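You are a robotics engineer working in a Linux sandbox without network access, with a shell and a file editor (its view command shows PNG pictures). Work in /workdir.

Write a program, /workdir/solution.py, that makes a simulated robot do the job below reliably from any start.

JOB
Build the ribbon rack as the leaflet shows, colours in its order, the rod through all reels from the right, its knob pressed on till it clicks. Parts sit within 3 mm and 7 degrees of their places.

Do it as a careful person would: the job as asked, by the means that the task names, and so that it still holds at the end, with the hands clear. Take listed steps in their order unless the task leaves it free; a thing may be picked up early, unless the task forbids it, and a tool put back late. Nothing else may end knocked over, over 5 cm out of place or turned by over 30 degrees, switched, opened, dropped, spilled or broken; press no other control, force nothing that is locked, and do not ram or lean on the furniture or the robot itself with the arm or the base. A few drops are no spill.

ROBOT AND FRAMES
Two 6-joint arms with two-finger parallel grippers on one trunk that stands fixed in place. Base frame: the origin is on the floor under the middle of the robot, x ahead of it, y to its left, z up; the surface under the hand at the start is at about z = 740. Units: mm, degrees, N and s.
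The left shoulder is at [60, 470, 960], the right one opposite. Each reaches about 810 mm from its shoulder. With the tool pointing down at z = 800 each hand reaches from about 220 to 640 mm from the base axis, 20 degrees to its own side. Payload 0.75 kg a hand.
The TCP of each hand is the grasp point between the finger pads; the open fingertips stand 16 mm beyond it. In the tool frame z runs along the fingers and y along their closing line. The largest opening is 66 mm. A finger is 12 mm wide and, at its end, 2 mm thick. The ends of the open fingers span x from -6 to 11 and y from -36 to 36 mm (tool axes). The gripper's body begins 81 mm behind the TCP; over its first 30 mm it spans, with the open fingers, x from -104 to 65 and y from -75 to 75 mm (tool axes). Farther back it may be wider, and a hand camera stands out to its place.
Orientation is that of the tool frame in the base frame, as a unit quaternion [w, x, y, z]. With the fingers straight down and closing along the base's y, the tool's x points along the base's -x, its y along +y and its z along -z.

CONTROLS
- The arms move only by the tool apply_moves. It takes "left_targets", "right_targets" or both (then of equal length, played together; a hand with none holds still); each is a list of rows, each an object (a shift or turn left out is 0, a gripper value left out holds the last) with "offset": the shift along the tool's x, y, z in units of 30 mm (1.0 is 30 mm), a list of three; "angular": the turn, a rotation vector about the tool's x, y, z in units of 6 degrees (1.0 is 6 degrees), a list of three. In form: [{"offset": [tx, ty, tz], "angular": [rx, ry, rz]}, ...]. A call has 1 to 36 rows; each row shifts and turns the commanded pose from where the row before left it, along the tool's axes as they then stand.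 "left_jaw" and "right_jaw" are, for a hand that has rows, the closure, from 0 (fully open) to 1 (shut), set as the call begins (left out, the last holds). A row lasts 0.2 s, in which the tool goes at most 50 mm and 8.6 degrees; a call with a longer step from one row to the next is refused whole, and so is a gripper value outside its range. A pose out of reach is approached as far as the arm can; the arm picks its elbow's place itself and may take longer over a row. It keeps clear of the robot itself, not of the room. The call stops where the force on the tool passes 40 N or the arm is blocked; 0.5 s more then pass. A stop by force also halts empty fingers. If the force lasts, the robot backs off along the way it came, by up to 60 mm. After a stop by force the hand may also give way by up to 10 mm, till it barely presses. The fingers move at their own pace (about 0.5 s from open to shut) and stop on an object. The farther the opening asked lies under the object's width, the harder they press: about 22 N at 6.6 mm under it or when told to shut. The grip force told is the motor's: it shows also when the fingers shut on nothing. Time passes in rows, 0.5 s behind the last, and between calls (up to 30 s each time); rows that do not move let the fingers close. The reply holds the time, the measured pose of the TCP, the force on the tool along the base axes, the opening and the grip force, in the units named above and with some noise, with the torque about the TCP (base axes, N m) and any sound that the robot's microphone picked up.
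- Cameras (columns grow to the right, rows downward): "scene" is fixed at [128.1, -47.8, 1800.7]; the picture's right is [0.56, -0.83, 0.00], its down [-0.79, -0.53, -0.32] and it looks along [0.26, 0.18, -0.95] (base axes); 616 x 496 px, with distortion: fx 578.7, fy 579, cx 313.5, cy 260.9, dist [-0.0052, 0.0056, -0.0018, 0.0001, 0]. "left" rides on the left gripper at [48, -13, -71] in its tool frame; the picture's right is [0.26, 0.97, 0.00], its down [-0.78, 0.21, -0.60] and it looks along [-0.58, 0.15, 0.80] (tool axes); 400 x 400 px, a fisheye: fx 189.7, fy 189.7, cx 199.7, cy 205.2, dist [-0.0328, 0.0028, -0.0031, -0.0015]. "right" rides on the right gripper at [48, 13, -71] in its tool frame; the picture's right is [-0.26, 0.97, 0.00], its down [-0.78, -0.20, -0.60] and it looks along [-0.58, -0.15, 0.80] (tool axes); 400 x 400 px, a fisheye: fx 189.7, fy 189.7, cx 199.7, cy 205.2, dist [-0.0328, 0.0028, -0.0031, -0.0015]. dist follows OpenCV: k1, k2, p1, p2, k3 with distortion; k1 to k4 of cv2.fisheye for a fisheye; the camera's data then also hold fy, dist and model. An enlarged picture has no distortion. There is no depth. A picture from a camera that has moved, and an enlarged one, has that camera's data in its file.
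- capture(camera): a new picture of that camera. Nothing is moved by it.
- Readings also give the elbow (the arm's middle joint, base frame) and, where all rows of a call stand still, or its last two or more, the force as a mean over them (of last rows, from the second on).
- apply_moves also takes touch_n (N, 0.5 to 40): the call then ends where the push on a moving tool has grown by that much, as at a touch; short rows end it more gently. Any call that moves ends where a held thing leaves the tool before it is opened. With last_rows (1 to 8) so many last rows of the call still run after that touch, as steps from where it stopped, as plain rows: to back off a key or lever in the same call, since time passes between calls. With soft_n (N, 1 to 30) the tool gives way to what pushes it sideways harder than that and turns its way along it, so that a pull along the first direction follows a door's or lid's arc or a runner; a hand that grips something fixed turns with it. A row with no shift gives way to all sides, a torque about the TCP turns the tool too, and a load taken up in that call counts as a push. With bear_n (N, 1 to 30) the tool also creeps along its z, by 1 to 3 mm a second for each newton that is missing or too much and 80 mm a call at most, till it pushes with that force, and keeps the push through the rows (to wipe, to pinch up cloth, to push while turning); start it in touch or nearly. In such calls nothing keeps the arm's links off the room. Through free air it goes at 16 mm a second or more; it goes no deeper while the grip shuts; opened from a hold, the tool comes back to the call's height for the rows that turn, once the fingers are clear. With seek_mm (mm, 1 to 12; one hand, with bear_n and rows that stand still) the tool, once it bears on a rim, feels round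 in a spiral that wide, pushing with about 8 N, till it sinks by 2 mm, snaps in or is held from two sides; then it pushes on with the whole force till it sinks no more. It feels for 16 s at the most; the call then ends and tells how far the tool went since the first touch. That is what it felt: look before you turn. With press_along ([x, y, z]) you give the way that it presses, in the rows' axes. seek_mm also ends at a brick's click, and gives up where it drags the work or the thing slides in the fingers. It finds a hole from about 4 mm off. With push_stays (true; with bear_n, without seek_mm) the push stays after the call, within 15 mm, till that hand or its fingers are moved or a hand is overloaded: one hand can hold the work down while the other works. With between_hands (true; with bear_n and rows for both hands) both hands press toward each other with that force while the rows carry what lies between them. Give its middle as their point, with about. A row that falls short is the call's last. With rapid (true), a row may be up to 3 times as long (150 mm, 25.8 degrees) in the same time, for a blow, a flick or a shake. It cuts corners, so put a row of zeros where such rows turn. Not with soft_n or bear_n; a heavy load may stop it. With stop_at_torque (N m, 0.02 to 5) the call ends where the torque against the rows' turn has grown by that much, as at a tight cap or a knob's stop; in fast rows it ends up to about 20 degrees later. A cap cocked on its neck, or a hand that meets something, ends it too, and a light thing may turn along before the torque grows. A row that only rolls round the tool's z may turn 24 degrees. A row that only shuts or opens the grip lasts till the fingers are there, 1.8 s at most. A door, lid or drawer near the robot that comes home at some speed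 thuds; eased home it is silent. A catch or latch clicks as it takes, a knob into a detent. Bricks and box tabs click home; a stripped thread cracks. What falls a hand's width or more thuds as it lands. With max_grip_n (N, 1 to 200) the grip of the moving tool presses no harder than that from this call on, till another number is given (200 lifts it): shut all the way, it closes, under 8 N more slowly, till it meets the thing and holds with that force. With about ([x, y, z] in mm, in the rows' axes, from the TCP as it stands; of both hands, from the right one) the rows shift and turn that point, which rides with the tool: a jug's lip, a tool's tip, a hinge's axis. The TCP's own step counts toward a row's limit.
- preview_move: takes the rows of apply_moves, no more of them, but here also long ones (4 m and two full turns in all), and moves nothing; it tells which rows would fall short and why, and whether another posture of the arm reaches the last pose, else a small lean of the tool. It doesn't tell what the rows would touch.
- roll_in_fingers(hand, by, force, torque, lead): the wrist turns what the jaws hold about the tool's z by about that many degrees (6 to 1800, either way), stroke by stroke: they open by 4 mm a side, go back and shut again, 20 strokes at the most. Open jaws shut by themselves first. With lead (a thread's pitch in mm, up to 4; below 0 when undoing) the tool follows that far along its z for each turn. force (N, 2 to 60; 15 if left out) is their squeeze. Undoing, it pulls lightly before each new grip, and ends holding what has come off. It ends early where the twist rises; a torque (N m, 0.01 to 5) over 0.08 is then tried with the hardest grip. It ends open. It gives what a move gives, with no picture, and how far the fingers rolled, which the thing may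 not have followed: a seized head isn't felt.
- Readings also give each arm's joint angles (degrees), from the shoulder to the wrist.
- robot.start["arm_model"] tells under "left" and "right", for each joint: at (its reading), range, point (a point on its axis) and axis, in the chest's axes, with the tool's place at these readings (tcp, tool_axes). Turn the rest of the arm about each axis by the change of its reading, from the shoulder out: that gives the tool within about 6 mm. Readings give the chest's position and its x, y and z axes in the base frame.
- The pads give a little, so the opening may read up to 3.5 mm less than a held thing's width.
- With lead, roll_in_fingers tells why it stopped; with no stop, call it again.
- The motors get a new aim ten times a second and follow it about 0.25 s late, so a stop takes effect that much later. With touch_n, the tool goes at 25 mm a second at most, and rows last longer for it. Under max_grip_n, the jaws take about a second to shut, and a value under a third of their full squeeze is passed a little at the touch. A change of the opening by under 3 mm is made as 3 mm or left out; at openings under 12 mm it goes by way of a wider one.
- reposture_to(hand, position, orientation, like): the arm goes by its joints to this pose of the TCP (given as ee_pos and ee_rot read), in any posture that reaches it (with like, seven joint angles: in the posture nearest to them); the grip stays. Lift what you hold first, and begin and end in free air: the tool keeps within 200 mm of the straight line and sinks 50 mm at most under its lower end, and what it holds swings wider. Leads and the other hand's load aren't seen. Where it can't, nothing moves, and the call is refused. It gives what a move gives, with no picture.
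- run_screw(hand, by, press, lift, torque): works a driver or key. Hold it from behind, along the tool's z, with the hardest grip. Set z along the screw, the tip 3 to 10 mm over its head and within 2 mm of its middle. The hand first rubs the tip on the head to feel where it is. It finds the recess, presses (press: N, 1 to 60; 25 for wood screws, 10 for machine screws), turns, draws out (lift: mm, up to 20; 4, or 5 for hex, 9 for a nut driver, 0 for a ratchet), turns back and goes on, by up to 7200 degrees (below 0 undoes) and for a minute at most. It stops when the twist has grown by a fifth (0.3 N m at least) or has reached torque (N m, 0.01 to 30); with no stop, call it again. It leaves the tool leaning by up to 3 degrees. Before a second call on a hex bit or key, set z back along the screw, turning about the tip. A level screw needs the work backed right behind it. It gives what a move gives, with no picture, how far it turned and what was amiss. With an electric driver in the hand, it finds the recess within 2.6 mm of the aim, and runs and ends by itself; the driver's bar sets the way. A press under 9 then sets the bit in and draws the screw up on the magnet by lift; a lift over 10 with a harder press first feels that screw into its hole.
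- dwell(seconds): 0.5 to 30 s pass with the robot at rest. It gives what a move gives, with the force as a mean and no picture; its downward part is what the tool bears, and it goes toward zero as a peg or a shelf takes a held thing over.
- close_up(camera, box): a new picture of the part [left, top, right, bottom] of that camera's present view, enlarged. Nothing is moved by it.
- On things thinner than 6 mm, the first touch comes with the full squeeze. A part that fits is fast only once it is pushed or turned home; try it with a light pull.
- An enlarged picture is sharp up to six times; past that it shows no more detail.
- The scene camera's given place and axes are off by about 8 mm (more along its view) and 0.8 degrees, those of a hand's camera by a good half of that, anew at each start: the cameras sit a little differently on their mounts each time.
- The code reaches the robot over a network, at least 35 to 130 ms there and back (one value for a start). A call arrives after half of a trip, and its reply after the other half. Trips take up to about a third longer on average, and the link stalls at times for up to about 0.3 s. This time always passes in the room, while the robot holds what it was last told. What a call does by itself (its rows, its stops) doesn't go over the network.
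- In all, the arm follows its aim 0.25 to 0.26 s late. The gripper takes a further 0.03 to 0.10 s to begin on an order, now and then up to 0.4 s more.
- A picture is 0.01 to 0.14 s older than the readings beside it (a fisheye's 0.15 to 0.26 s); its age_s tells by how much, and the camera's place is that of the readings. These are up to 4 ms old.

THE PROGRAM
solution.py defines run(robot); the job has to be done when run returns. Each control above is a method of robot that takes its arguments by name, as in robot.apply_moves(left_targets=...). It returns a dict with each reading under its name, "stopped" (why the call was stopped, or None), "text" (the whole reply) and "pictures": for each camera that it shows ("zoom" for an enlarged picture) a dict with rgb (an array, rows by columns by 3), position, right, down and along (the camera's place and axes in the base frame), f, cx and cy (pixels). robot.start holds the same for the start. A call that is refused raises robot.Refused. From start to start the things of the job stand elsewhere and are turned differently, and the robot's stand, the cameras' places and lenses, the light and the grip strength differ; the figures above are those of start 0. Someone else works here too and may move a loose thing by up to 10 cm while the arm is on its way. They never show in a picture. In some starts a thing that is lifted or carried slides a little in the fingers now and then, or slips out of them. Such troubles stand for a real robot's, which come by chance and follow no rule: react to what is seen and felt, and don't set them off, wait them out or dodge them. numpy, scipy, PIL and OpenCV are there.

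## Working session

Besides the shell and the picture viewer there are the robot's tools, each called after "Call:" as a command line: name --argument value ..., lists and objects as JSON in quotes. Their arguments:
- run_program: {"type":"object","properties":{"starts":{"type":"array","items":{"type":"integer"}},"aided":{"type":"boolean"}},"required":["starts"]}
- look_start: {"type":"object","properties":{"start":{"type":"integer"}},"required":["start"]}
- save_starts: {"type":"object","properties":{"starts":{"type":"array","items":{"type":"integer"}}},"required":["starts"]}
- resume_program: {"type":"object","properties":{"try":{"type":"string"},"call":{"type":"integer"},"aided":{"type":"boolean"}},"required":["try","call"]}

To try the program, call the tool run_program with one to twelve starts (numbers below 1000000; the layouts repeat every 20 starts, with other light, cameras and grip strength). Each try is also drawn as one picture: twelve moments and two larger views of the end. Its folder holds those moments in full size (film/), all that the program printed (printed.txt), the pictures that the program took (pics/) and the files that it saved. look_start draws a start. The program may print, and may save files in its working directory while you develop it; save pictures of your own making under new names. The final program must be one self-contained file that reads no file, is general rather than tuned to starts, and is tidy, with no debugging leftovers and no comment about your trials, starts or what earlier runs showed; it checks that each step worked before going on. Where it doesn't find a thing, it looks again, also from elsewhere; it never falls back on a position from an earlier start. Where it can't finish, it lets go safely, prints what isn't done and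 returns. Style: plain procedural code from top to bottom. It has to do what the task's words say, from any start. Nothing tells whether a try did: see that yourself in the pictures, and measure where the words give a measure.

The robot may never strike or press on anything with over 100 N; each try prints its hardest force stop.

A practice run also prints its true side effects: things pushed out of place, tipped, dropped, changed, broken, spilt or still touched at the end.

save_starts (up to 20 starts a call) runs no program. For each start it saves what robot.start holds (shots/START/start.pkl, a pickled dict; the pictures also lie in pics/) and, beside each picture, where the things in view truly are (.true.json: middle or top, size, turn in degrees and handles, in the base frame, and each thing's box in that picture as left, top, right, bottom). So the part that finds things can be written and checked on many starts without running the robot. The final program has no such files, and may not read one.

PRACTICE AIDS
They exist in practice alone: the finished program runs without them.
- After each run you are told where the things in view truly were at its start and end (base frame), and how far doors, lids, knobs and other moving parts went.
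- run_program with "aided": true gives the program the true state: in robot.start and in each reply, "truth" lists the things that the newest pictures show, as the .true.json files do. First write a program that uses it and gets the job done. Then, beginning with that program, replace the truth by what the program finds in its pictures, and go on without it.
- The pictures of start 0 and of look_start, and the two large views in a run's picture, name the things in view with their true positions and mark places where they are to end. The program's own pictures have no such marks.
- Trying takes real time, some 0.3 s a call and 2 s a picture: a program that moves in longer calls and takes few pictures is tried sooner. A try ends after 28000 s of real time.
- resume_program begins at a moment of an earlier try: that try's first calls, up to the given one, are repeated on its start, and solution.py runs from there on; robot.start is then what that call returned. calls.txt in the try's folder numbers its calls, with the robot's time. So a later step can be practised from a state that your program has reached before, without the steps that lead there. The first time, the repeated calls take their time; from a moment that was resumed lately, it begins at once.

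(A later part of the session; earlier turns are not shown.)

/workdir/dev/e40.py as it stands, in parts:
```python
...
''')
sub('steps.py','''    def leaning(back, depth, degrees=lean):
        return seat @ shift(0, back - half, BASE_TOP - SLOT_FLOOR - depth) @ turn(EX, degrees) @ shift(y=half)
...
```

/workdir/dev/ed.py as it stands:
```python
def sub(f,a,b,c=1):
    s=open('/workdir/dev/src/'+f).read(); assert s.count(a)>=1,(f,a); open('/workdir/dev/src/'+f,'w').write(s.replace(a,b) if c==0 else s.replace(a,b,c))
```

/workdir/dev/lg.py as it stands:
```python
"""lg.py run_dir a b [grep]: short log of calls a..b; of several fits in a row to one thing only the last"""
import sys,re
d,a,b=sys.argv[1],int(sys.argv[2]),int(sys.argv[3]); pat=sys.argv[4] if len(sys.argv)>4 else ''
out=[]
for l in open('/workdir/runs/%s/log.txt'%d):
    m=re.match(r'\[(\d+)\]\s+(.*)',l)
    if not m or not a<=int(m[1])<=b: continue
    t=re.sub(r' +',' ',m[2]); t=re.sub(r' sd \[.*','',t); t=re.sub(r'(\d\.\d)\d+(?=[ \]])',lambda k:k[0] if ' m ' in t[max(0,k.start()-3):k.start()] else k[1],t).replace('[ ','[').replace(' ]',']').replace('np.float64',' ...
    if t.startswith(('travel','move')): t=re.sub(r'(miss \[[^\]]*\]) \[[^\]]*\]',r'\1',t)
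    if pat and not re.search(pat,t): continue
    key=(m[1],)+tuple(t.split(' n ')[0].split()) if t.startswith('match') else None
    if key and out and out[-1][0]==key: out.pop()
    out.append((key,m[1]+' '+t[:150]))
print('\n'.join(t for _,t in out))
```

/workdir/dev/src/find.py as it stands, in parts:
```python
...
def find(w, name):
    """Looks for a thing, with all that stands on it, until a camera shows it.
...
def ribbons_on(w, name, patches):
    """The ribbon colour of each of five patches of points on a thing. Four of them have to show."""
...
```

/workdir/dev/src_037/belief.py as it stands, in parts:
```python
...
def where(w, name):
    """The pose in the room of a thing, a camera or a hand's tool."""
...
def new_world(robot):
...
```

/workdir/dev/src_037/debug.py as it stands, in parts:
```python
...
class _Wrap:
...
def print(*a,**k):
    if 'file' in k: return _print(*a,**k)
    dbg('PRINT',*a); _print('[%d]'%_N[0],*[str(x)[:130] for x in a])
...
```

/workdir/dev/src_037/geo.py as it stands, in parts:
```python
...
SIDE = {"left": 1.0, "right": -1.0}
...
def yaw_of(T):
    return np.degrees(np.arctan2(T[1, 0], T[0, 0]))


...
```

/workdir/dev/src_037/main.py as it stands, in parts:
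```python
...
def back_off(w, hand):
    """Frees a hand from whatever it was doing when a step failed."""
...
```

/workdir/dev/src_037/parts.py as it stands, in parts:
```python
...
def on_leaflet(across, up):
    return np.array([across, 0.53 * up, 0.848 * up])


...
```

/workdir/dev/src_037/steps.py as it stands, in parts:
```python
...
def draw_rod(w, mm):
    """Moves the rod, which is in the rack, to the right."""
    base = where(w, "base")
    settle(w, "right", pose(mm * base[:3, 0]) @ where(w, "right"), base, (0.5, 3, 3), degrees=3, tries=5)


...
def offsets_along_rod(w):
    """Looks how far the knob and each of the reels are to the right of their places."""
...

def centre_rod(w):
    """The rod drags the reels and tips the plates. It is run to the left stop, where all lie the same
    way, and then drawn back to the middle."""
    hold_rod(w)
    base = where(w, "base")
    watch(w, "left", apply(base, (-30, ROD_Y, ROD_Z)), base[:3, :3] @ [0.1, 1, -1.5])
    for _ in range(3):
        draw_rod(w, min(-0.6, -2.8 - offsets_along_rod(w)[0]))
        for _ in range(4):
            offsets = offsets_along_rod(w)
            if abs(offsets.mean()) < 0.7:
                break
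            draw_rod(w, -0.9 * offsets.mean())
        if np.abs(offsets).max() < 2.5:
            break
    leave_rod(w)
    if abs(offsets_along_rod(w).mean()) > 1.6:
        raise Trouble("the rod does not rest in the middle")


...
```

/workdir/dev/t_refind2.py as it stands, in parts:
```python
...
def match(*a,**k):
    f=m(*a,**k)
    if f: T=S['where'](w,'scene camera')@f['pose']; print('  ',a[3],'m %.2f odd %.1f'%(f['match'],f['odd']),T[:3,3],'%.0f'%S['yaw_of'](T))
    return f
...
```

View /workdir/dev/v.png

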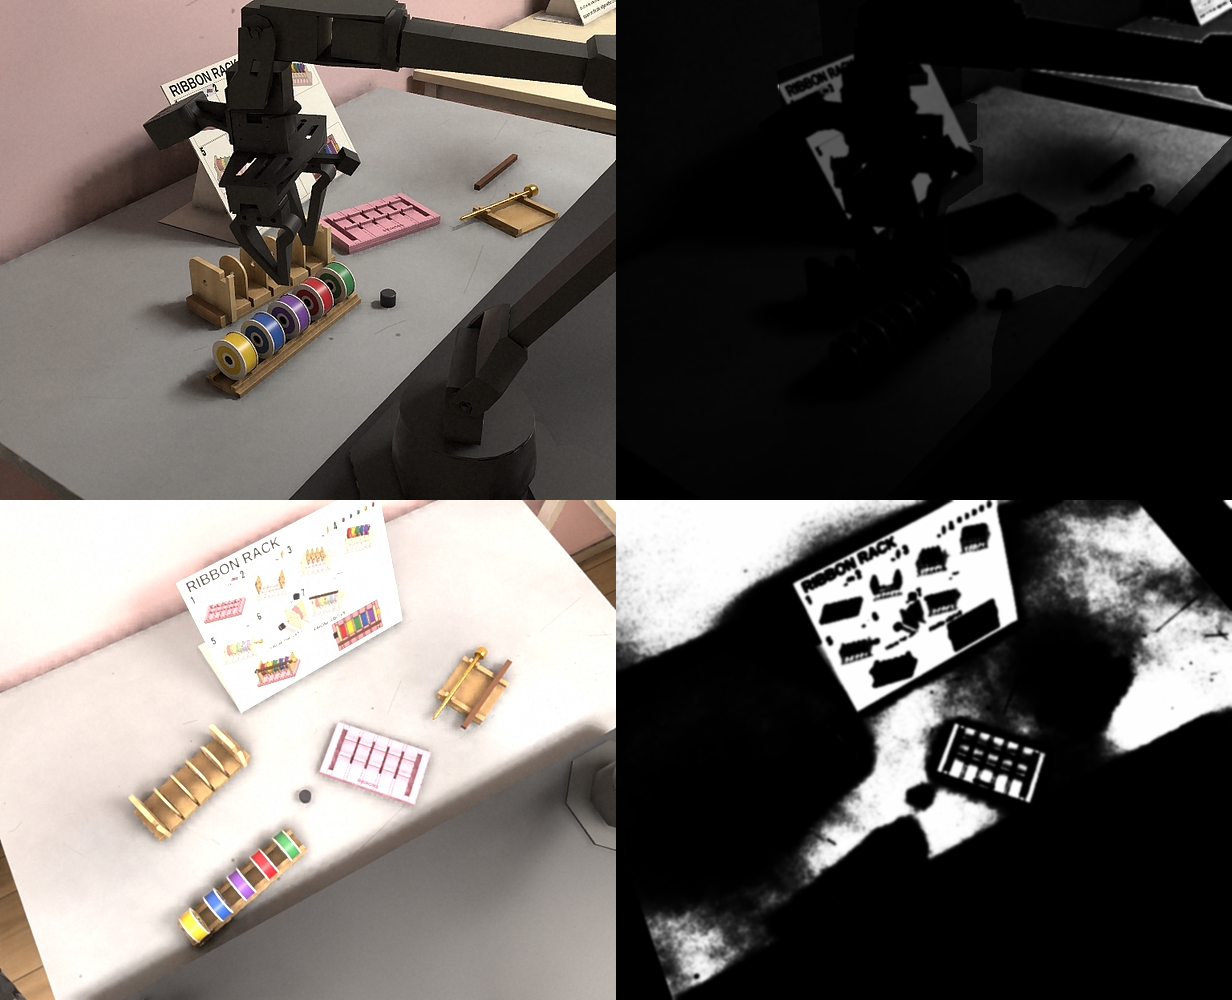

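```bash
cd /workdir/dev; for d in ../runs/034_start*; do echo -n "${d: -3} "; grep CENTRED $d/log.txt | tail -1 | sed -E "s/.*CENTRED //; s/['{} ]//g" | cut -c1-200; done; python3 lg.py 034_start247 0 900 'STEP centring|STEP laying the bar'; python3 - <<'EOF'
import re
for k in (247,226,229):
    on=False
    print(k)
    for l in open('/workdir/runs/034_start%d/log.txt'%k):
        if 'STEP' in l: on='centring' in l
        if not on: continue
        m=re.match(r'\[(\d+)\]\s+match left (knob|reel \d|end \d) n (\d+) m (\S+) .*chg \[([^\]]*)\]',l)
        if m:
            v=[float(x) for x in m[5].split()]
            if m[2]=='end 0': print('\n ',m[1],end=' ')
            print(m[2].replace('reel ','r').replace('end ','e'),'%.1f'%(v[4] if 'end' in m[2] else v[0]),end=' ')
        if 'settle' in l: print('  |',re.sub(r'\s+',' ',l[l.index('from'):].strip())[:30],end='')
    print()
EOF
```

```text
220 end0:0.6,end1:0.5,divider0:-0.1,divider1:-0.0,divider2:-0.1,divider3:-0.1,reel0:1.6,reel1:-0.3,reel2:-0.2,reel3:-0.4,reel4:-0.7,rod:-0.4,knob:0.1
221 end0:0.4,end1:0.1,divider0:-0.0,divider1:0.1,divider2:0.0,divider3:0.0,reel0:1.7,reel1:0.3,reel2:-0.8,reel3:-1.0,reel4:-0.8,rod:0.7,knob:1.0
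223 end0:1.1,end1:0.8,divider0:-0.1,divider1:0.0,divider2:-0.0,divider3:0.1,reel0:1.4,reel1:0.3,reel2:0.2,reel3:0.1,reel4:-0.0,rod:-0.7,knob:-0.3
224 end0:0.7,end1:0.3,divider0:0.0,divider1:0.2,divider2:0.1,divider3:0.1,reel0:1.3,reel1:-1.0,reel2:-0.6,reel3:-0.9,reel4:-0.7,rod:0.9,knob:-0.4
225 end0:0.7,end1:0.7,divider0:0.0,divider1:0.1,divider2:0.3,divider3:-0.0,reel0:1.1,reel1:-0.9,reel2:-0.9,reel3:-0.9,reel4:-0.7,rod:0.6,knob:0.4
226 end0:0.7,end1:1.0,divider0:0.0,divider1:0.1,divider2:0.3,divider3:0.1,reel0:1.8,reel1:-1.0,reel2:-0.9,reel3:-0.7,reel4:-1.2,rod:-0.3,knob:-0.2
228 end0:0.4,end1:0.6,divider0:-0.2,divider1:0.1,divider2:0.1,divider3:-0.0,reel0:2.1,reel1:-0.8,reel2:-0.8,reel3:-0.2,reel4:-0.7,rod:0.6,knob:0.9
229 end0:0.5,end1:-0.0,divider0:-0.2,divider1:0.2,divider2:0.0,divider3:-0.1,reel0:1.6,reel1:-0.2,reel2:0.1,reel3:-0.2,reel4:-0.5,rod:-0.5,knob:-0.6
230 end0:0.6,end1:0.3,divider0:0.0,divider1:0.1,divider2:0.1,divider3:-0.1,reel0:1.1,reel1:-0.6,reel2:-1.3,reel3:-1.3,reel4:-1.2,rod:-0.2,knob:-0.4
231 end0:0.3,end1:0.1,divider0:0.2,divider1:0.2,divider2:0.1,divider3:-0.1,reel0:1.6,reel1:-0.6,reel2:-1.2,reel3:-1.2,reel4:-0.8,rod:0.5,knob:-0.0
242 end0:0.5,end1:0.7,divider0:0.0,divider1:0.2,divider2:0.2,divider3:0.1,reel0:1.5,reel1:0.5,reel2:0.7,reel3:-0.9,reel4:-0.7,rod:0.4,knob:-0.5
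247 end0:0.9,end1:0.7,divider0:-0.1,divider1:0.2,divider2:-0.1,divider3:0.1,reel0:2.7,reel1:-0.5,reel2:-0.1,reel3:-0.7,reel4:-1.8,rod:0.9,knob:-1.0
347 STEP centring the rod
363 STEP laying the bar
247

  349 e0 1.0 knob -4.2 e1 -4.9 r0 -1.7 r1 -1.1 r2 -1.4 r3 -3.8 r4 -4.1   | from [-0.6 0. -0. ] [0. 0. 0.]
  351 e0 0.1 knob -4.2 e1 -0.4 r0 -1.2 r1 -1.1 r2 -1.3 r3 -3.7 r4 -3.9   | from [ 2.17 -0. 0. ] [0. 0. 0.
  357 e0 3.0 knob -1.8 e1 2.3 r0 1.6 r1 -1.4 r2 -1.2 r3 -1.5 r4 -2.3   | from [ 0.98 0. -0. ] [0. 0. 0.
  360 e0 1.3 knob -0.8 e1 1.2 r0 2.4 r1 -0.7 r2 -0.3 r3 -0.1 r4 -1.3 
  363 e0 -0.1 knob -0.8 e1 -0.3 r0 2.7 r1 -0.5 r2 -0.1 r3 -0.8 r4 -1.8 
226

  461 e0 2.4 knob -3.2 e1 -3.6 r0 -1.9 r1 -1.7 r2 -2.0 r3 -1.8 r4 -3.3   | from [-0.6 -0. 0. ] [0. 0. 0.]
  463 e0 0.1 knob -3.1 e1 -0.6 r0 -1.9 r1 -1.4 r2 -2.1 r3 -4.0 r4 -3.0   | from [2.15 0. 0. ] [0. 0. 0.] 
  469 e0 2.3 knob -1.6 e1 1.7 r0 0.6 r1 -0.7 r2 -2.1 r3 -2.1 r4 -1.7   | from [ 1.05 -0. -0. ] [0. 0. 0
  475 e0 -1.6 knob -0.5 e1 1.2 r0 1.5 r1 -1.1 r2 -1.2 r3 -1.1 r4 -0.7 
  478 e0 1.2 knob -0.2 e1 -0.6 r0 1.8 r1 -1.0 r2 -0.9 r3 -0.7 r4 -1.2 
229

  324 e0 1.1 knob -2.9 e1 -1.5 r0 -0.1 r1 -1.9 r2 -1.8 r3 -1.4 r4 -2.2   | from [-0.6 0. 0. ] [0. 0. 0.] 
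  327 e0 0.1 knob -3.0 e1 -0.4 r0 -0.3 r1 -2.1 r2 -2.0 r3 -1.7 r4 -2.3   | from [ 1.61 0. -0. ] [0. 0. 0.
  329 e0 2.4 knob -0.8 e1 2.9 r0 1.7 r1 -0.1 r2 -0.1 r3 -0.2 r4 -0.5 
  332 e0 0.2 knob -0.5 e1 0.6 r0 1.6 r1 -0.2 r2 0.1 r3 -0.2 r4 -0.5 
```

```bash
cd /workdir/dev; python3 - <<'EOF'
from ed import sub
sub('steps.py','''def centre_rod(w):''','''def midrange(values):
    return (values.min() + values.max()) / 2


def centre_rod(w):''')
sub('steps.py','''            if abs(offsets.mean()) < 0.7:
                break
            draw_rod(w, -0.9 * offsets.mean())
''','''            if abs(midrange(offsets)) < 0.6:
                break
            draw_rod(w, -0.85 * midrange(offsets))
''')
sub('steps.py','''abs(offsets_along_rod(w).mean()) > 1.6''','''abs(midrange(offsets_along_rod(w))) > 1.4''')
EOF
cat > src/x12.py <<'EOF'

_full=run; _cameras=cameras; _NOSCENE=[0]
def cameras(w,name):
    for c in _cameras(w,name):
        if c!='scene' or not _NOSCENE[0]: yield c
def run(robot):
    a=robot.start['pictures']['scene']['rgb'].astype(float)
    if any(b.shape==a.shape and np.abs(a-b).mean()<6 for k in (273,274) for b in [np.array(_Image.open('/workdir/runs/037_start%d/pics/000_scene.png'%k).convert('RGB'))]): return _full(robot)
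    r=_Wrap(robot); _ROBOT[0]=r; _CFG.clear(); _RNG[0]=np.random.default_rng(0); w=new_world(r); _NOSCENE[0]=1
    for h in SIDE: back_off(w,h)
    try:
        find(w,'leaflet'); T=where(w,'leaflet'); print('leaflet',T[:3,3].round(),round(yaw_of(T)))
        print(ribbons_on(w,'leaflet',[[on_leaflet(66 + 18.4 * k + dx, up) for dx in (-2, 0, 2) for up in range(40, 62, 3)] for k in range(5)]))
    except Trouble as e: print(e)
    pickle.dump(dict(start=robot.start,calls=_CALLS),open('calls.pkl','wb'))
EOF
./b.sh debug x12; OMP_NUM_THREADS=1 python3 smoke.py | tail -1
```

```text
[3] the left hand has stopped short
```

Call:
run_program --starts '[273,274,271,272,275,278,214,280]'

```text
start 273: the program ran to its end; ended at 665 s after 401 calls; force stops 0; side effects: none; picture: runs/038_start273/film.png
truly, at the start (base frame, mm): ribbon rack base middle [386.0, 114.0, 752.0], turned 1.0 degrees; rack end middle [413.0, 487.0, 784.0], turned -84.0 degrees; rack divider middle [417.0, 447.0, 783.0], turned -84.0 degrees; rack divider middle [421.0, 407.0, 783.0], turned -84.0 degrees; rack divider middle [425.0, 367.0, 783.0], turned -84.0 degrees; rack divider middle [429.0, 327.0, 783.0], turned -84.0 degrees; rack end middle [433.0, 287.0, 784.0], turned -84.0 degrees; red satin reel middle [233.0, 278.0, 778.0], turned 81.0 degrees; yellow satin reel middle [259.0, 438.0, 778.0], turned 81.0 degrees; green satin reel middle [224.0, 224.0, 778.0], turned 81.0 degrees; blue satin reel middle [250.0, 384.0, 778.0], turned 81.0 degrees; purple satin reel middle [242.0, 331.0, 778.0], turned 81.0 degrees; reel rod middle [360.0, -223.0, 760.0], turned -19.0 degrees; guide bar middle [320.0, -81.0, 746.0], turned 179.0 degrees; rod knob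 middle [240.0, 107.0, 750.0], turned -102.0 degrees; slotted stand middle [423.0, 387.0, 750.0], turned -84.0 degrees
truly, at the end (base frame, mm): ribbon rack base middle [370.0, 98.0, 752.0], turned -84.0 degrees; rack end middle [361.0, 178.0, 786.0], turned -84.0 degrees; rack divider middle [385.0, 53.0, 785.0], turned -84.0 degrees; rack divider middle [381.0, 84.0, 785.0], turned -84.0 degrees; rack divider middle [378.0, 115.0, 785.0], turned -84.0 degrees; rack divider middle [375.0, 146.0, 785.0], turned -84.0 degrees; rack end middle [378.0, 19.0, 786.0], turned -84.0 degrees; red satin reel middle [373.0, 160.0, 789.0], turned -174.0 degrees; yellow satin reel middle [376.0, 130.0, 789.0], turned 6.0 degrees; green satin reel middle [380.0, 100.0, 789.0], turned 6.0 degrees; blue satin reel middle [383.0, 70.0, 789.0], turned 6.0 degrees; purple satin reel middle [387.0, 39.0, 789.0], turned 6.0 degrees; reel rod middle [380.0, 98.0, 792.0], turned 6.0 degrees; guide bar middle [337.0, 93.0, 818.0], turned -84.0 degrees; rod knob middle [369.0, 194.0, 792.0], turned -174.0 degrees; reel cradle middle [242.0, 331.0, 747.0], turned -99.0 degrees
[401] The rack is built.
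calls 401 cpu 94 rss 345

start 274: the program ran to its end; ended at 711 s after 423 calls; force stops 0; side effects: none; picture: runs/038_start274/film.png
truly, at the start (base frame, mm): ribbon rack base middle [354.0, -127.0, 752.0], turned -138.0 degrees; rack end middle [457.0, 313.0, 784.0], turned -73.0 degrees; rack divider middle [469.0, 275.0, 783.0], turned -73.0 degrees; rack divider middle [481.0, 236.0, 783.0], turned -73.0 degrees; rack divider middle [493.0, 198.0, 783.0], turned -73.0 degrees; rack divider middle [505.0, 160.0, 783.0], turned -73.0 degrees; rack end middle [517.0, 122.0, 784.0], turned -73.0 degrees; red satin reel middle [272.0, 163.0, 778.0], turned 103.0 degrees; yellow satin reel middle [235.0, 320.0, 778.0], turned 103.0 degrees; green satin reel middle [284.0, 110.0, 778.0], turned 103.0 degrees; blue satin reel middle [248.0, 268.0, 778.0], turned 103.0 degrees; purple satin reel middle [260.0, 215.0, 778.0], turned 103.0 degrees; reel rod middle [421.0, -371.0, 760.0], turned 24.0 degrees; guide bar middle [372.0, -409.0, 762.0], turned -65.0 degrees; rod knob middle [359.0, 31.0, 750.0], turned 54.0 degrees; reel cradle middle [260.0, 215.0, 747.0], turned -77.0 degrees
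truly, at the end (base frame, mm): ribbon rack base middle [376.0, -17.0, 752.0], turned -106.0 degrees; rack end middle [398.0, 59.0, 786.0], turned -106.0 degrees; rack divider middle [373.0, -64.0, 785.0], turned -106.0 degrees; rack divider middle [381.0, -35.0, 785.0], turned -106.0 degrees; rack divider middle [390.0, -5.0, 785.0], turned -106.0 degrees; rack divider middle [398.0, 24.0, 785.0], turned -106.0 degrees; rack end middle [354.0, -94.0, 786.0], turned -106.0 degrees; red satin reel middle [402.0, 38.0, 789.0], turned -15.0 degrees; yellow satin reel middle [394.0, 9.0, 789.0], turned 164.0 degrees; green satin reel middle [386.0, -20.0, 789.0], turned -16.0 degrees; blue satin reel middle [377.0, -49.0, 789.0], turned 164.0 degrees; purple satin reel middle [369.0, -79.0, 789.0], turned 164.0 degrees; reel rod middle [385.0, -21.0, 792.0], turned -14.0 degrees; guide bar middle [345.0, -10.0, 818.0], turned 74.0 degrees; rod knob middle [412.0, 72.0, 792.0], turned -16.0 degrees; rod rest middle [399.0, -396.0, 751.0], turned -65.0 degrees
[423] The rack is built.
calls 423 cpu 101 rss 348

start 271: the program ran to its end; ended at 44 s after 19 calls; force stops 0; side effects: none; picture: runs/038_start271/film.png
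truly, at the start (base frame, mm): ribbon rack base middle [451.0, -273.0, 752.0], turned -86.0 degrees; rack end middle [480.0, 217.0, 784.0], turned -105.0 degrees; rack divider middle [469.0, 178.0, 783.0], turned -105.0 degrees; rack divider middle [459.0, 139.0, 783.0], turned -105.0 degrees; rack divider middle [449.0, 100.0, 783.0], turned -105.0 degrees; rack divider middle [439.0, 62.0, 783.0], turned -105.0 degrees; rack end middle [429.0, 23.0, 784.0], turned -105.0 degrees; red satin reel middle [252.0, 140.0, 778.0], turned 80.0 degrees; yellow satin reel middle [281.0, 300.0, 778.0], turned 79.0 degrees; green satin reel middle [242.0, 87.0, 778.0], turned 80.0 degrees; blue satin reel middle [271.0, 247.0, 778.0], turned 79.0 degrees; purple satin reel middle [262.0, 193.0, 778.0], turned 80.0 degrees; reel rod middle [276.0, -394.0, 760.0], turned -7.0 degrees; guide bar middle [312.0, -140.0, 746.0], turned -104.0 degrees; rod knob middle [236.0, -95.0, 750.0], turned 141.0 degrees; rod rest middle [245.0, -404.0, 751.0], turned -96.0 degrees
truly, at the end (base frame, mm): ribbon rack base middle [451.0, -273.0, 752.0], turned -86.0 degrees; rack end middle [480.0, 217.0, 784.0], turned -105.0 degrees; rack divider middle [469.0, 178.0, 783.0], turned -105.0 degrees; rack divider middle [459.0, 139.0, 783.0], turned -105.0 degrees; rack divider middle [449.0, 100.0, 783.0], turned -105.0 degrees; rack divider middle [439.0, 62.0, 783.0], turned -105.0 degrees; rack end middle [429.0, 23.0, 784.0], turned -105.0 degrees; red satin reel middle [252.0, 140.0, 778.0], turned 80.0 degrees; yellow satin reel middle [281.0, 300.0, 778.0], turned 79.0 degrees; green satin reel middle [242.0, 87.0, 778.0], turned 80.0 degrees; blue satin reel middle [271.0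, 247.0, 778.0], turned 79.0 degrees; purple satin reel middle [262.0, 193.0, 778.0], turned 80.0 degrees; reel rod middle [276.0, -394.0, 760.0], turned -7.0 degrees; guide bar middle [312.0, -140.0, 746.0], turned -104.0 degrees; rod knob middle [236.0, -95.0, 750.0], turned 141.0 degrees; leaflet middle [723.0, -48.0, 873.0], turned -96.0 degrees
[16] leaflet [628. -16. 733.] -93
[19] ['red', 'yellow', 'green', 'blue', 'purple']

start 272: the program ran to its end; ended at 29 s after 11 calls; force stops 0; side effects: none; picture: runs/038_start272/film.png
truly, at the start (base frame, mm): ribbon rack base middle [510.0, 10.0, 752.0], turned -68.0 degrees; rack end middle [514.0, 428.0, 784.0], turned -81.0 degrees; rack divider middle [520.0, 388.0, 783.0], turned -81.0 degrees; rack divider middle [526.0, 349.0, 783.0], turned -81.0 degrees; rack divider middle [532.0, 309.0, 783.0], turned -81.0 degrees; rack divider middle [539.0, 270.0, 783.0], turned -81.0 degrees; rack end middle [545.0, 230.0, 784.0], turned -81.0 degrees; red satin reel middle [393.0, 262.0, 778.0], turned 88.0 degrees; yellow satin reel middle [400.0, 424.0, 778.0], turned 87.0 degrees; green satin reel middle [391.0, 208.0, 778.0], turned 88.0 degrees; blue satin reel middle [398.0, 370.0, 778.0], turned 87.0 degrees; purple satin reel middle [395.0, 316.0, 778.0], turned 88.0 degrees; reel rod middle [370.0, -309.0, 760.0], turned 2.0 degrees; guide bar middle [537.0, -196.0, 746.0], turned -4.0 degrees; rod knob middle [313.0, 29.0, 750.0], turned 155.0 degrees; slotted stand middle [529.0, 329.0, 750.0], turned -81.0 degrees
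truly, at the end (base frame, mm): ribbon rack base middle [510.0, 10.0, 752.0], turned -68.0 degrees; rack end middle [514.0, 428.0, 784.0], turned -81.0 degrees; rack divider middle [520.0, 388.0, 783.0], turned -81.0 degrees; rack divider middle [526.0, 349.0, 783.0], turned -81.0 degrees; rack divider middle [532.0, 309.0, 783.0], turned -81.0 degrees; rack divider middle [539.0, 270.0, 783.0], turned -81.0 degrees; rack end middle [545.0, 230.0, 784.0], turned -81.0 degrees; red satin reel middle [393.0, 262.0, 778.0], turned 88.0 degrees; yellow satin reel middle [400.0, 424.0, 778.0], turned 87.0 degrees; green satin reel middle [391.0, 208.0, 778.0], turned 88.0 degrees; blue satin reel middle [398.0, 370.0, 778.0], turned 87.0 degrees; purple satin reel middle [395.0, 316.0, 778.0], turned 88.0 degrees; reel rod middle [370.0, -309.0, 760.0], turned 2.0 degrees; guide bar middle [537.0, -196.0, 746.0], turned -4.0 degrees; rod knob middle [313.0, 29.0, 750.0], turned 155.0 degrees; leaflet middle [782.0, -41.0, 873.0], turned -86.0 degrees
[8] leaflet [670. -75. 739.] -88
[11] ['red', 'yellow', 'green', 'blue', 'purple']

start 275: the program ran to its end; ended at 56 s after 21 calls; force stops 0; side effects: none; picture: runs/038_start275/film.png
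truly, at the start (base frame, mm): ribbon rack base middle [483.0, 27.0, 752.0], turned -72.0 degrees; rack end middle [505.0, 450.0, 784.0], turned -82.0 degrees; rack divider middle [510.0, 411.0, 783.0], turned -82.0 degrees; rack divider middle [516.0, 371.0, 783.0], turned -82.0 degrees; rack divider middle [522.0, 332.0, 783.0], turned -82.0 degrees; rack divider middle [527.0, 292.0, 783.0], turned -82.0 degrees; rack end middle [533.0, 252.0, 784.0], turned -82.0 degrees; red satin reel middle [305.0, 319.0, 778.0], turned 74.0 degrees; yellow satin reel middle [350.0, 474.0, 778.0], turned 74.0 degrees; green satin reel middle [291.0, 267.0, 778.0], turned 74.0 degrees; blue satin reel middle [335.0, 423.0, 778.0], turned 74.0 degrees; purple satin reel middle [320.0, 371.0, 778.0], turned 74.0 degrees; reel rod middle [334.0, -255.0, 760.0], turned 24.0 degrees; guide bar middle [444.0, -233.0, 746.0], turned -87.0 degrees; rod knob middle [342.0, 41.0, 750.0], turned 9.0 degrees; reel cradle middle [320.0, 371.0, 747.0], turned -106.0 degrees
truly, at the end (base frame, mm): ribbon rack base middle [483.0, 27.0, 752.0], turned -72.0 degrees; rack end middle [505.0, 450.0, 784.0], turned -82.0 degrees; rack divider middle [510.0, 411.0, 783.0], turned -82.0 degrees; rack divider middle [516.0, 371.0, 783.0], turned -82.0 degrees; rack divider middle [522.0, 332.0, 783.0], turned -82.0 degrees; rack divider middle [527.0, 292.0, 783.0], turned -82.0 degrees; rack end middle [533.0, 252.0, 784.0], turned -82.0 degrees; red satin reel middle [305.0, 319.0, 778.0], turned 74.0 degrees; yellow satin reel middle [350.0, 474.0, 778.0], turned 74.0 degrees; green satin reel middle [291.0, 267.0, 778.0], turned 74.0 degrees; blue satin reel middle [335.0, 423.0, 778.0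], turned 74.0 degrees; purple satin reel middle [320.0, 371.0, 778.0], turned 74.0 degrees; reel rod middle [334.0, -255.0, 760.0], turned 24.0 degrees; guide bar middle [444.0, -233.0, 746.0], turned -87.0 degrees; rod knob middle [342.0, 41.0, 750.0], turned 9.0 degrees; rod rest middle [312.0, -280.0, 751.0], turned -65.0 degrees
[13] leaflet [630.  61. 730.] -61
[21] ['green', 'yellow', 'blue', 'purple', 'red']

start 278: the program ran to its end; ended at 58 s after 24 calls; force stops 0; side effects: none; picture: runs/038_start278/film.png
truly, at the start (base frame, mm): ribbon rack base middle [569.0, -10.0, 752.0], turned -62.0 degrees; rack end middle [564.0, 425.0, 784.0], turned -77.0 degrees; rack divider middle [573.0, 386.0, 783.0], turned -77.0 degrees; rack divider middle [582.0, 347.0, 783.0], turned -77.0 degrees; rack divider middle [591.0, 308.0, 783.0], turned -77.0 degrees; rack divider middle [600.0, 269.0, 783.0], turned -77.0 degrees; rack end middle [609.0, 230.0, 784.0], turned -77.0 degrees; red satin reel middle [371.0, 144.0, 778.0], turned 93.0 degrees; yellow satin reel middle [363.0, 305.0, 778.0], turned 93.0 degrees; green satin reel middle [373.0, 90.0, 778.0], turned 93.0 degrees; blue satin reel middle [366.0, 251.0, 778.0], turned 92.0 degrees; purple satin reel middle [368.0, 198.0, 778.0], turned 93.0 degrees; reel rod middle [385.0, -221.0, 760.0], turned -15.0 degrees; guide bar middle [324.0, -219.0, 762.0], turned -104.0 degrees; rod knob middle [399.0, 22.0, 750.0], turned 2.0 degrees; rod rest middle [353.0, -227.0, 751.0], turned -104.0 degrees
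truly, at the end (base frame, mm): ribbon rack base middle [569.0, -10.0, 752.0], turned -62.0 degrees; rack end middle [564.0, 425.0, 784.0], turned -77.0 degrees; rack divider middle [573.0, 386.0, 783.0], turned -77.0 degrees; rack divider middle [582.0, 347.0, 783.0], turned -77.0 degrees; rack divider middle [591.0, 308.0, 783.0], turned -77.0 degrees; rack divider middle [600.0, 269.0, 783.0], turned -77.0 degrees; rack end middle [609.0, 230.0, 784.0], turned -77.0 degrees; red satin reel middle [371.0, 144.0, 778.0], turned 93.0 degrees; yellow satin reel middle [363.0, 305.0, 778.0], turned 93.0 degrees; green satin reel middle [373.0, 90.0, 778.0], turned 93.0 degrees; blue satin reel middle [366.0, 251.0, 778.0], turned 92.0 degrees; purple satin reel middle [368.0, 198.0, 778.0], turned 93.0 degrees; reel rod middle [385.0, -221.0, 760.0], turned -15.0 degrees; guide bar middle [324.0, -219.0, 762.0], turned -104.0 degrees; rod knob middle [399.0, 22.0, 750.0], turned 2.0 degrees; leaflet middle [803.0, -35.0, 873.0], turned -89.0 degrees
[21] leaflet [686. -68. 735.] -91
[24] ['red', 'yellow', 'green', 'blue', 'purple']

start 214: the program ran to its end; ended at 29 s after 11 calls; force stops 0; side effects: none; picture: runs/038_start214/film.png
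truly, at the start (base frame, mm): ribbon rack base middle [354.0, -127.0, 752.0], turned -138.0 degrees; rack end middle [457.0, 313.0, 784.0], turned -73.0 degrees; rack divider middle [469.0, 275.0, 783.0], turned -73.0 degrees; rack divider middle [481.0, 236.0, 783.0], turned -73.0 degrees; rack divider middle [493.0, 198.0, 783.0], turned -73.0 degrees; rack divider middle [505.0, 160.0, 783.0], turned -73.0 degrees; rack end middle [517.0, 122.0, 784.0], turned -73.0 degrees; red satin reel middle [272.0, 163.0, 778.0], turned 103.0 degrees; yellow satin reel middle [235.0, 320.0, 778.0], turned 103.0 degrees; green satin reel middle [284.0, 110.0, 778.0], turned 103.0 degrees; blue satin reel middle [248.0, 268.0, 778.0], turned 103.0 degrees; purple satin reel middle [260.0, 215.0, 778.0], turned 103.0 degrees; reel rod middle [421.0, -371.0, 760.0], turned 24.0 degrees; guide bar middle [372.0, -409.0, 762.0], turned -65.0 degrees; rod knob middle [359.0, 31.0, 750.0], turned 54.0 degrees; reel cradle middle [260.0, 215.0, 747.0], turned -77.0 degrees
truly, at the end (base frame, mm): ribbon rack base middle [354.0, -127.0, 752.0], turned -138.0 degrees; rack end middle [457.0, 313.0, 784.0], turned -73.0 degrees; rack divider middle [469.0, 275.0, 783.0], turned -73.0 degrees; rack divider middle [481.0, 236.0, 783.0], turned -73.0 degrees; rack divider middle [493.0, 198.0, 783.0], turned -73.0 degrees; rack divider middle [505.0, 160.0, 783.0], turned -73.0 degrees; rack end middle [517.0, 122.0, 784.0], turned -73.0 degrees; red satin reel middle [272.0, 163.0, 778.0], turned 103.0 degrees; yellow satin reel middle [235.0, 320.0, 778.0], turned 103.0 degrees; green satin reel middle [284.0, 110.0, 778.0], turned 103.0 degrees; blue satin reel middle [248.0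, 268.0, 778.0], turned 103.0 degrees; purple satin reel middle [260.0, 215.0, 778.0], turned 103.0 degrees; reel rod middle [421.0, -371.0, 760.0], turned 24.0 degrees; guide bar middle [372.0, -409.0, 762.0], turned -65.0 degrees; rod knob middle [359.0, 31.0, 750.0], turned 54.0 degrees; leaflet middle [700.0, -137.0, 873.0], turned -85.0 degrees
[8] leaflet [ 597. -127.  739.] -83
[11] ['red', 'yellow', 'green', 'blue', 'purple']

start 280: the program ran to its end; ended at 104 s after 41 calls; force stops 0; side effects: none; picture: runs/038_start280/film.png
truly, at the start (base frame, mm): ribbon rack base middle [445.0, 25.0, 752.0], turned 164.0 degrees; rack end middle [430.0, 492.0, 784.0], turned -81.0 degrees; rack divider middle [436.0, 453.0, 783.0], turned -81.0 degrees; rack divider middle [443.0, 413.0, 783.0], turned -81.0 degrees; rack divider middle [449.0, 374.0, 783.0], turned -81.0 degrees; rack divider middle [455.0, 334.0, 783.0], turned -81.0 degrees; rack end middle [461.0, 295.0, 784.0], turned -81.0 degrees; red satin reel middle [292.0, 263.0, 778.0], turned 82.0 degrees; yellow satin reel middle [314.0, 424.0, 778.0], turned 82.0 degrees; green satin reel middle [285.0, 210.0, 778.0], turned 83.0 degrees; blue satin reel middle [307.0, 370.0, 778.0], turned 82.0 degrees; purple satin reel middle [300.0, 317.0, 778.0], turned 82.0 degrees; reel rod middle [370.0, -266.0, 760.0], turned 29.0 degrees; guide bar middle [454.0, -126.0, 746.0], turned 173.0 degrees; rod knob middle [291.0, 123.0, 750.0], turned 3.0 degrees; reel cradle middle [300.0, 317.0, 747.0], turned -98.0 degrees
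truly, at the end (base frame, mm): ribbon rack base middle [445.0, 25.0, 752.0], turned 164.0 degrees; rack end middle [430.0, 492.0, 784.0], turned -81.0 degrees; rack divider middle [436.0, 453.0, 783.0], turned -81.0 degrees; rack divider middle [443.0, 413.0, 783.0], turned -81.0 degrees; rack divider middle [449.0, 374.0, 783.0], turned -81.0 degrees; rack divider middle [455.0, 334.0, 783.0], turned -81.0 degrees; rack end middle [461.0, 295.0, 784.0], turned -81.0 degrees; red satin reel middle [292.0, 263.0, 778.0], turned 82.0 degrees; yellow satin reel middle [314.0, 424.0, 778.0], turned 82.0 degrees; green satin reel middle [285.0, 210.0, 778.0], turned 83.0 degrees; blue satin reel middle [307.0, 370.0, 778.0], turned 82.0 degrees; purple satin reel middle [300.0, 317.0, 778.0], turned 82.0 degrees; reel rod middle [370.0, -266.0, 760.0], turned 29.0 degrees; guide bar middle [454.0, -126.0, 746.0], turned 173.0 degrees; rod knob middle [291.0, 123.0, 750.0], turned 3.0 degrees; reel cradle middle [300.0, 317.0, 747.0], turned -98.0 degrees
[9] leaflet [ 558. -164.  742.] -105
[41] no camera shows the leaflet well enough
```

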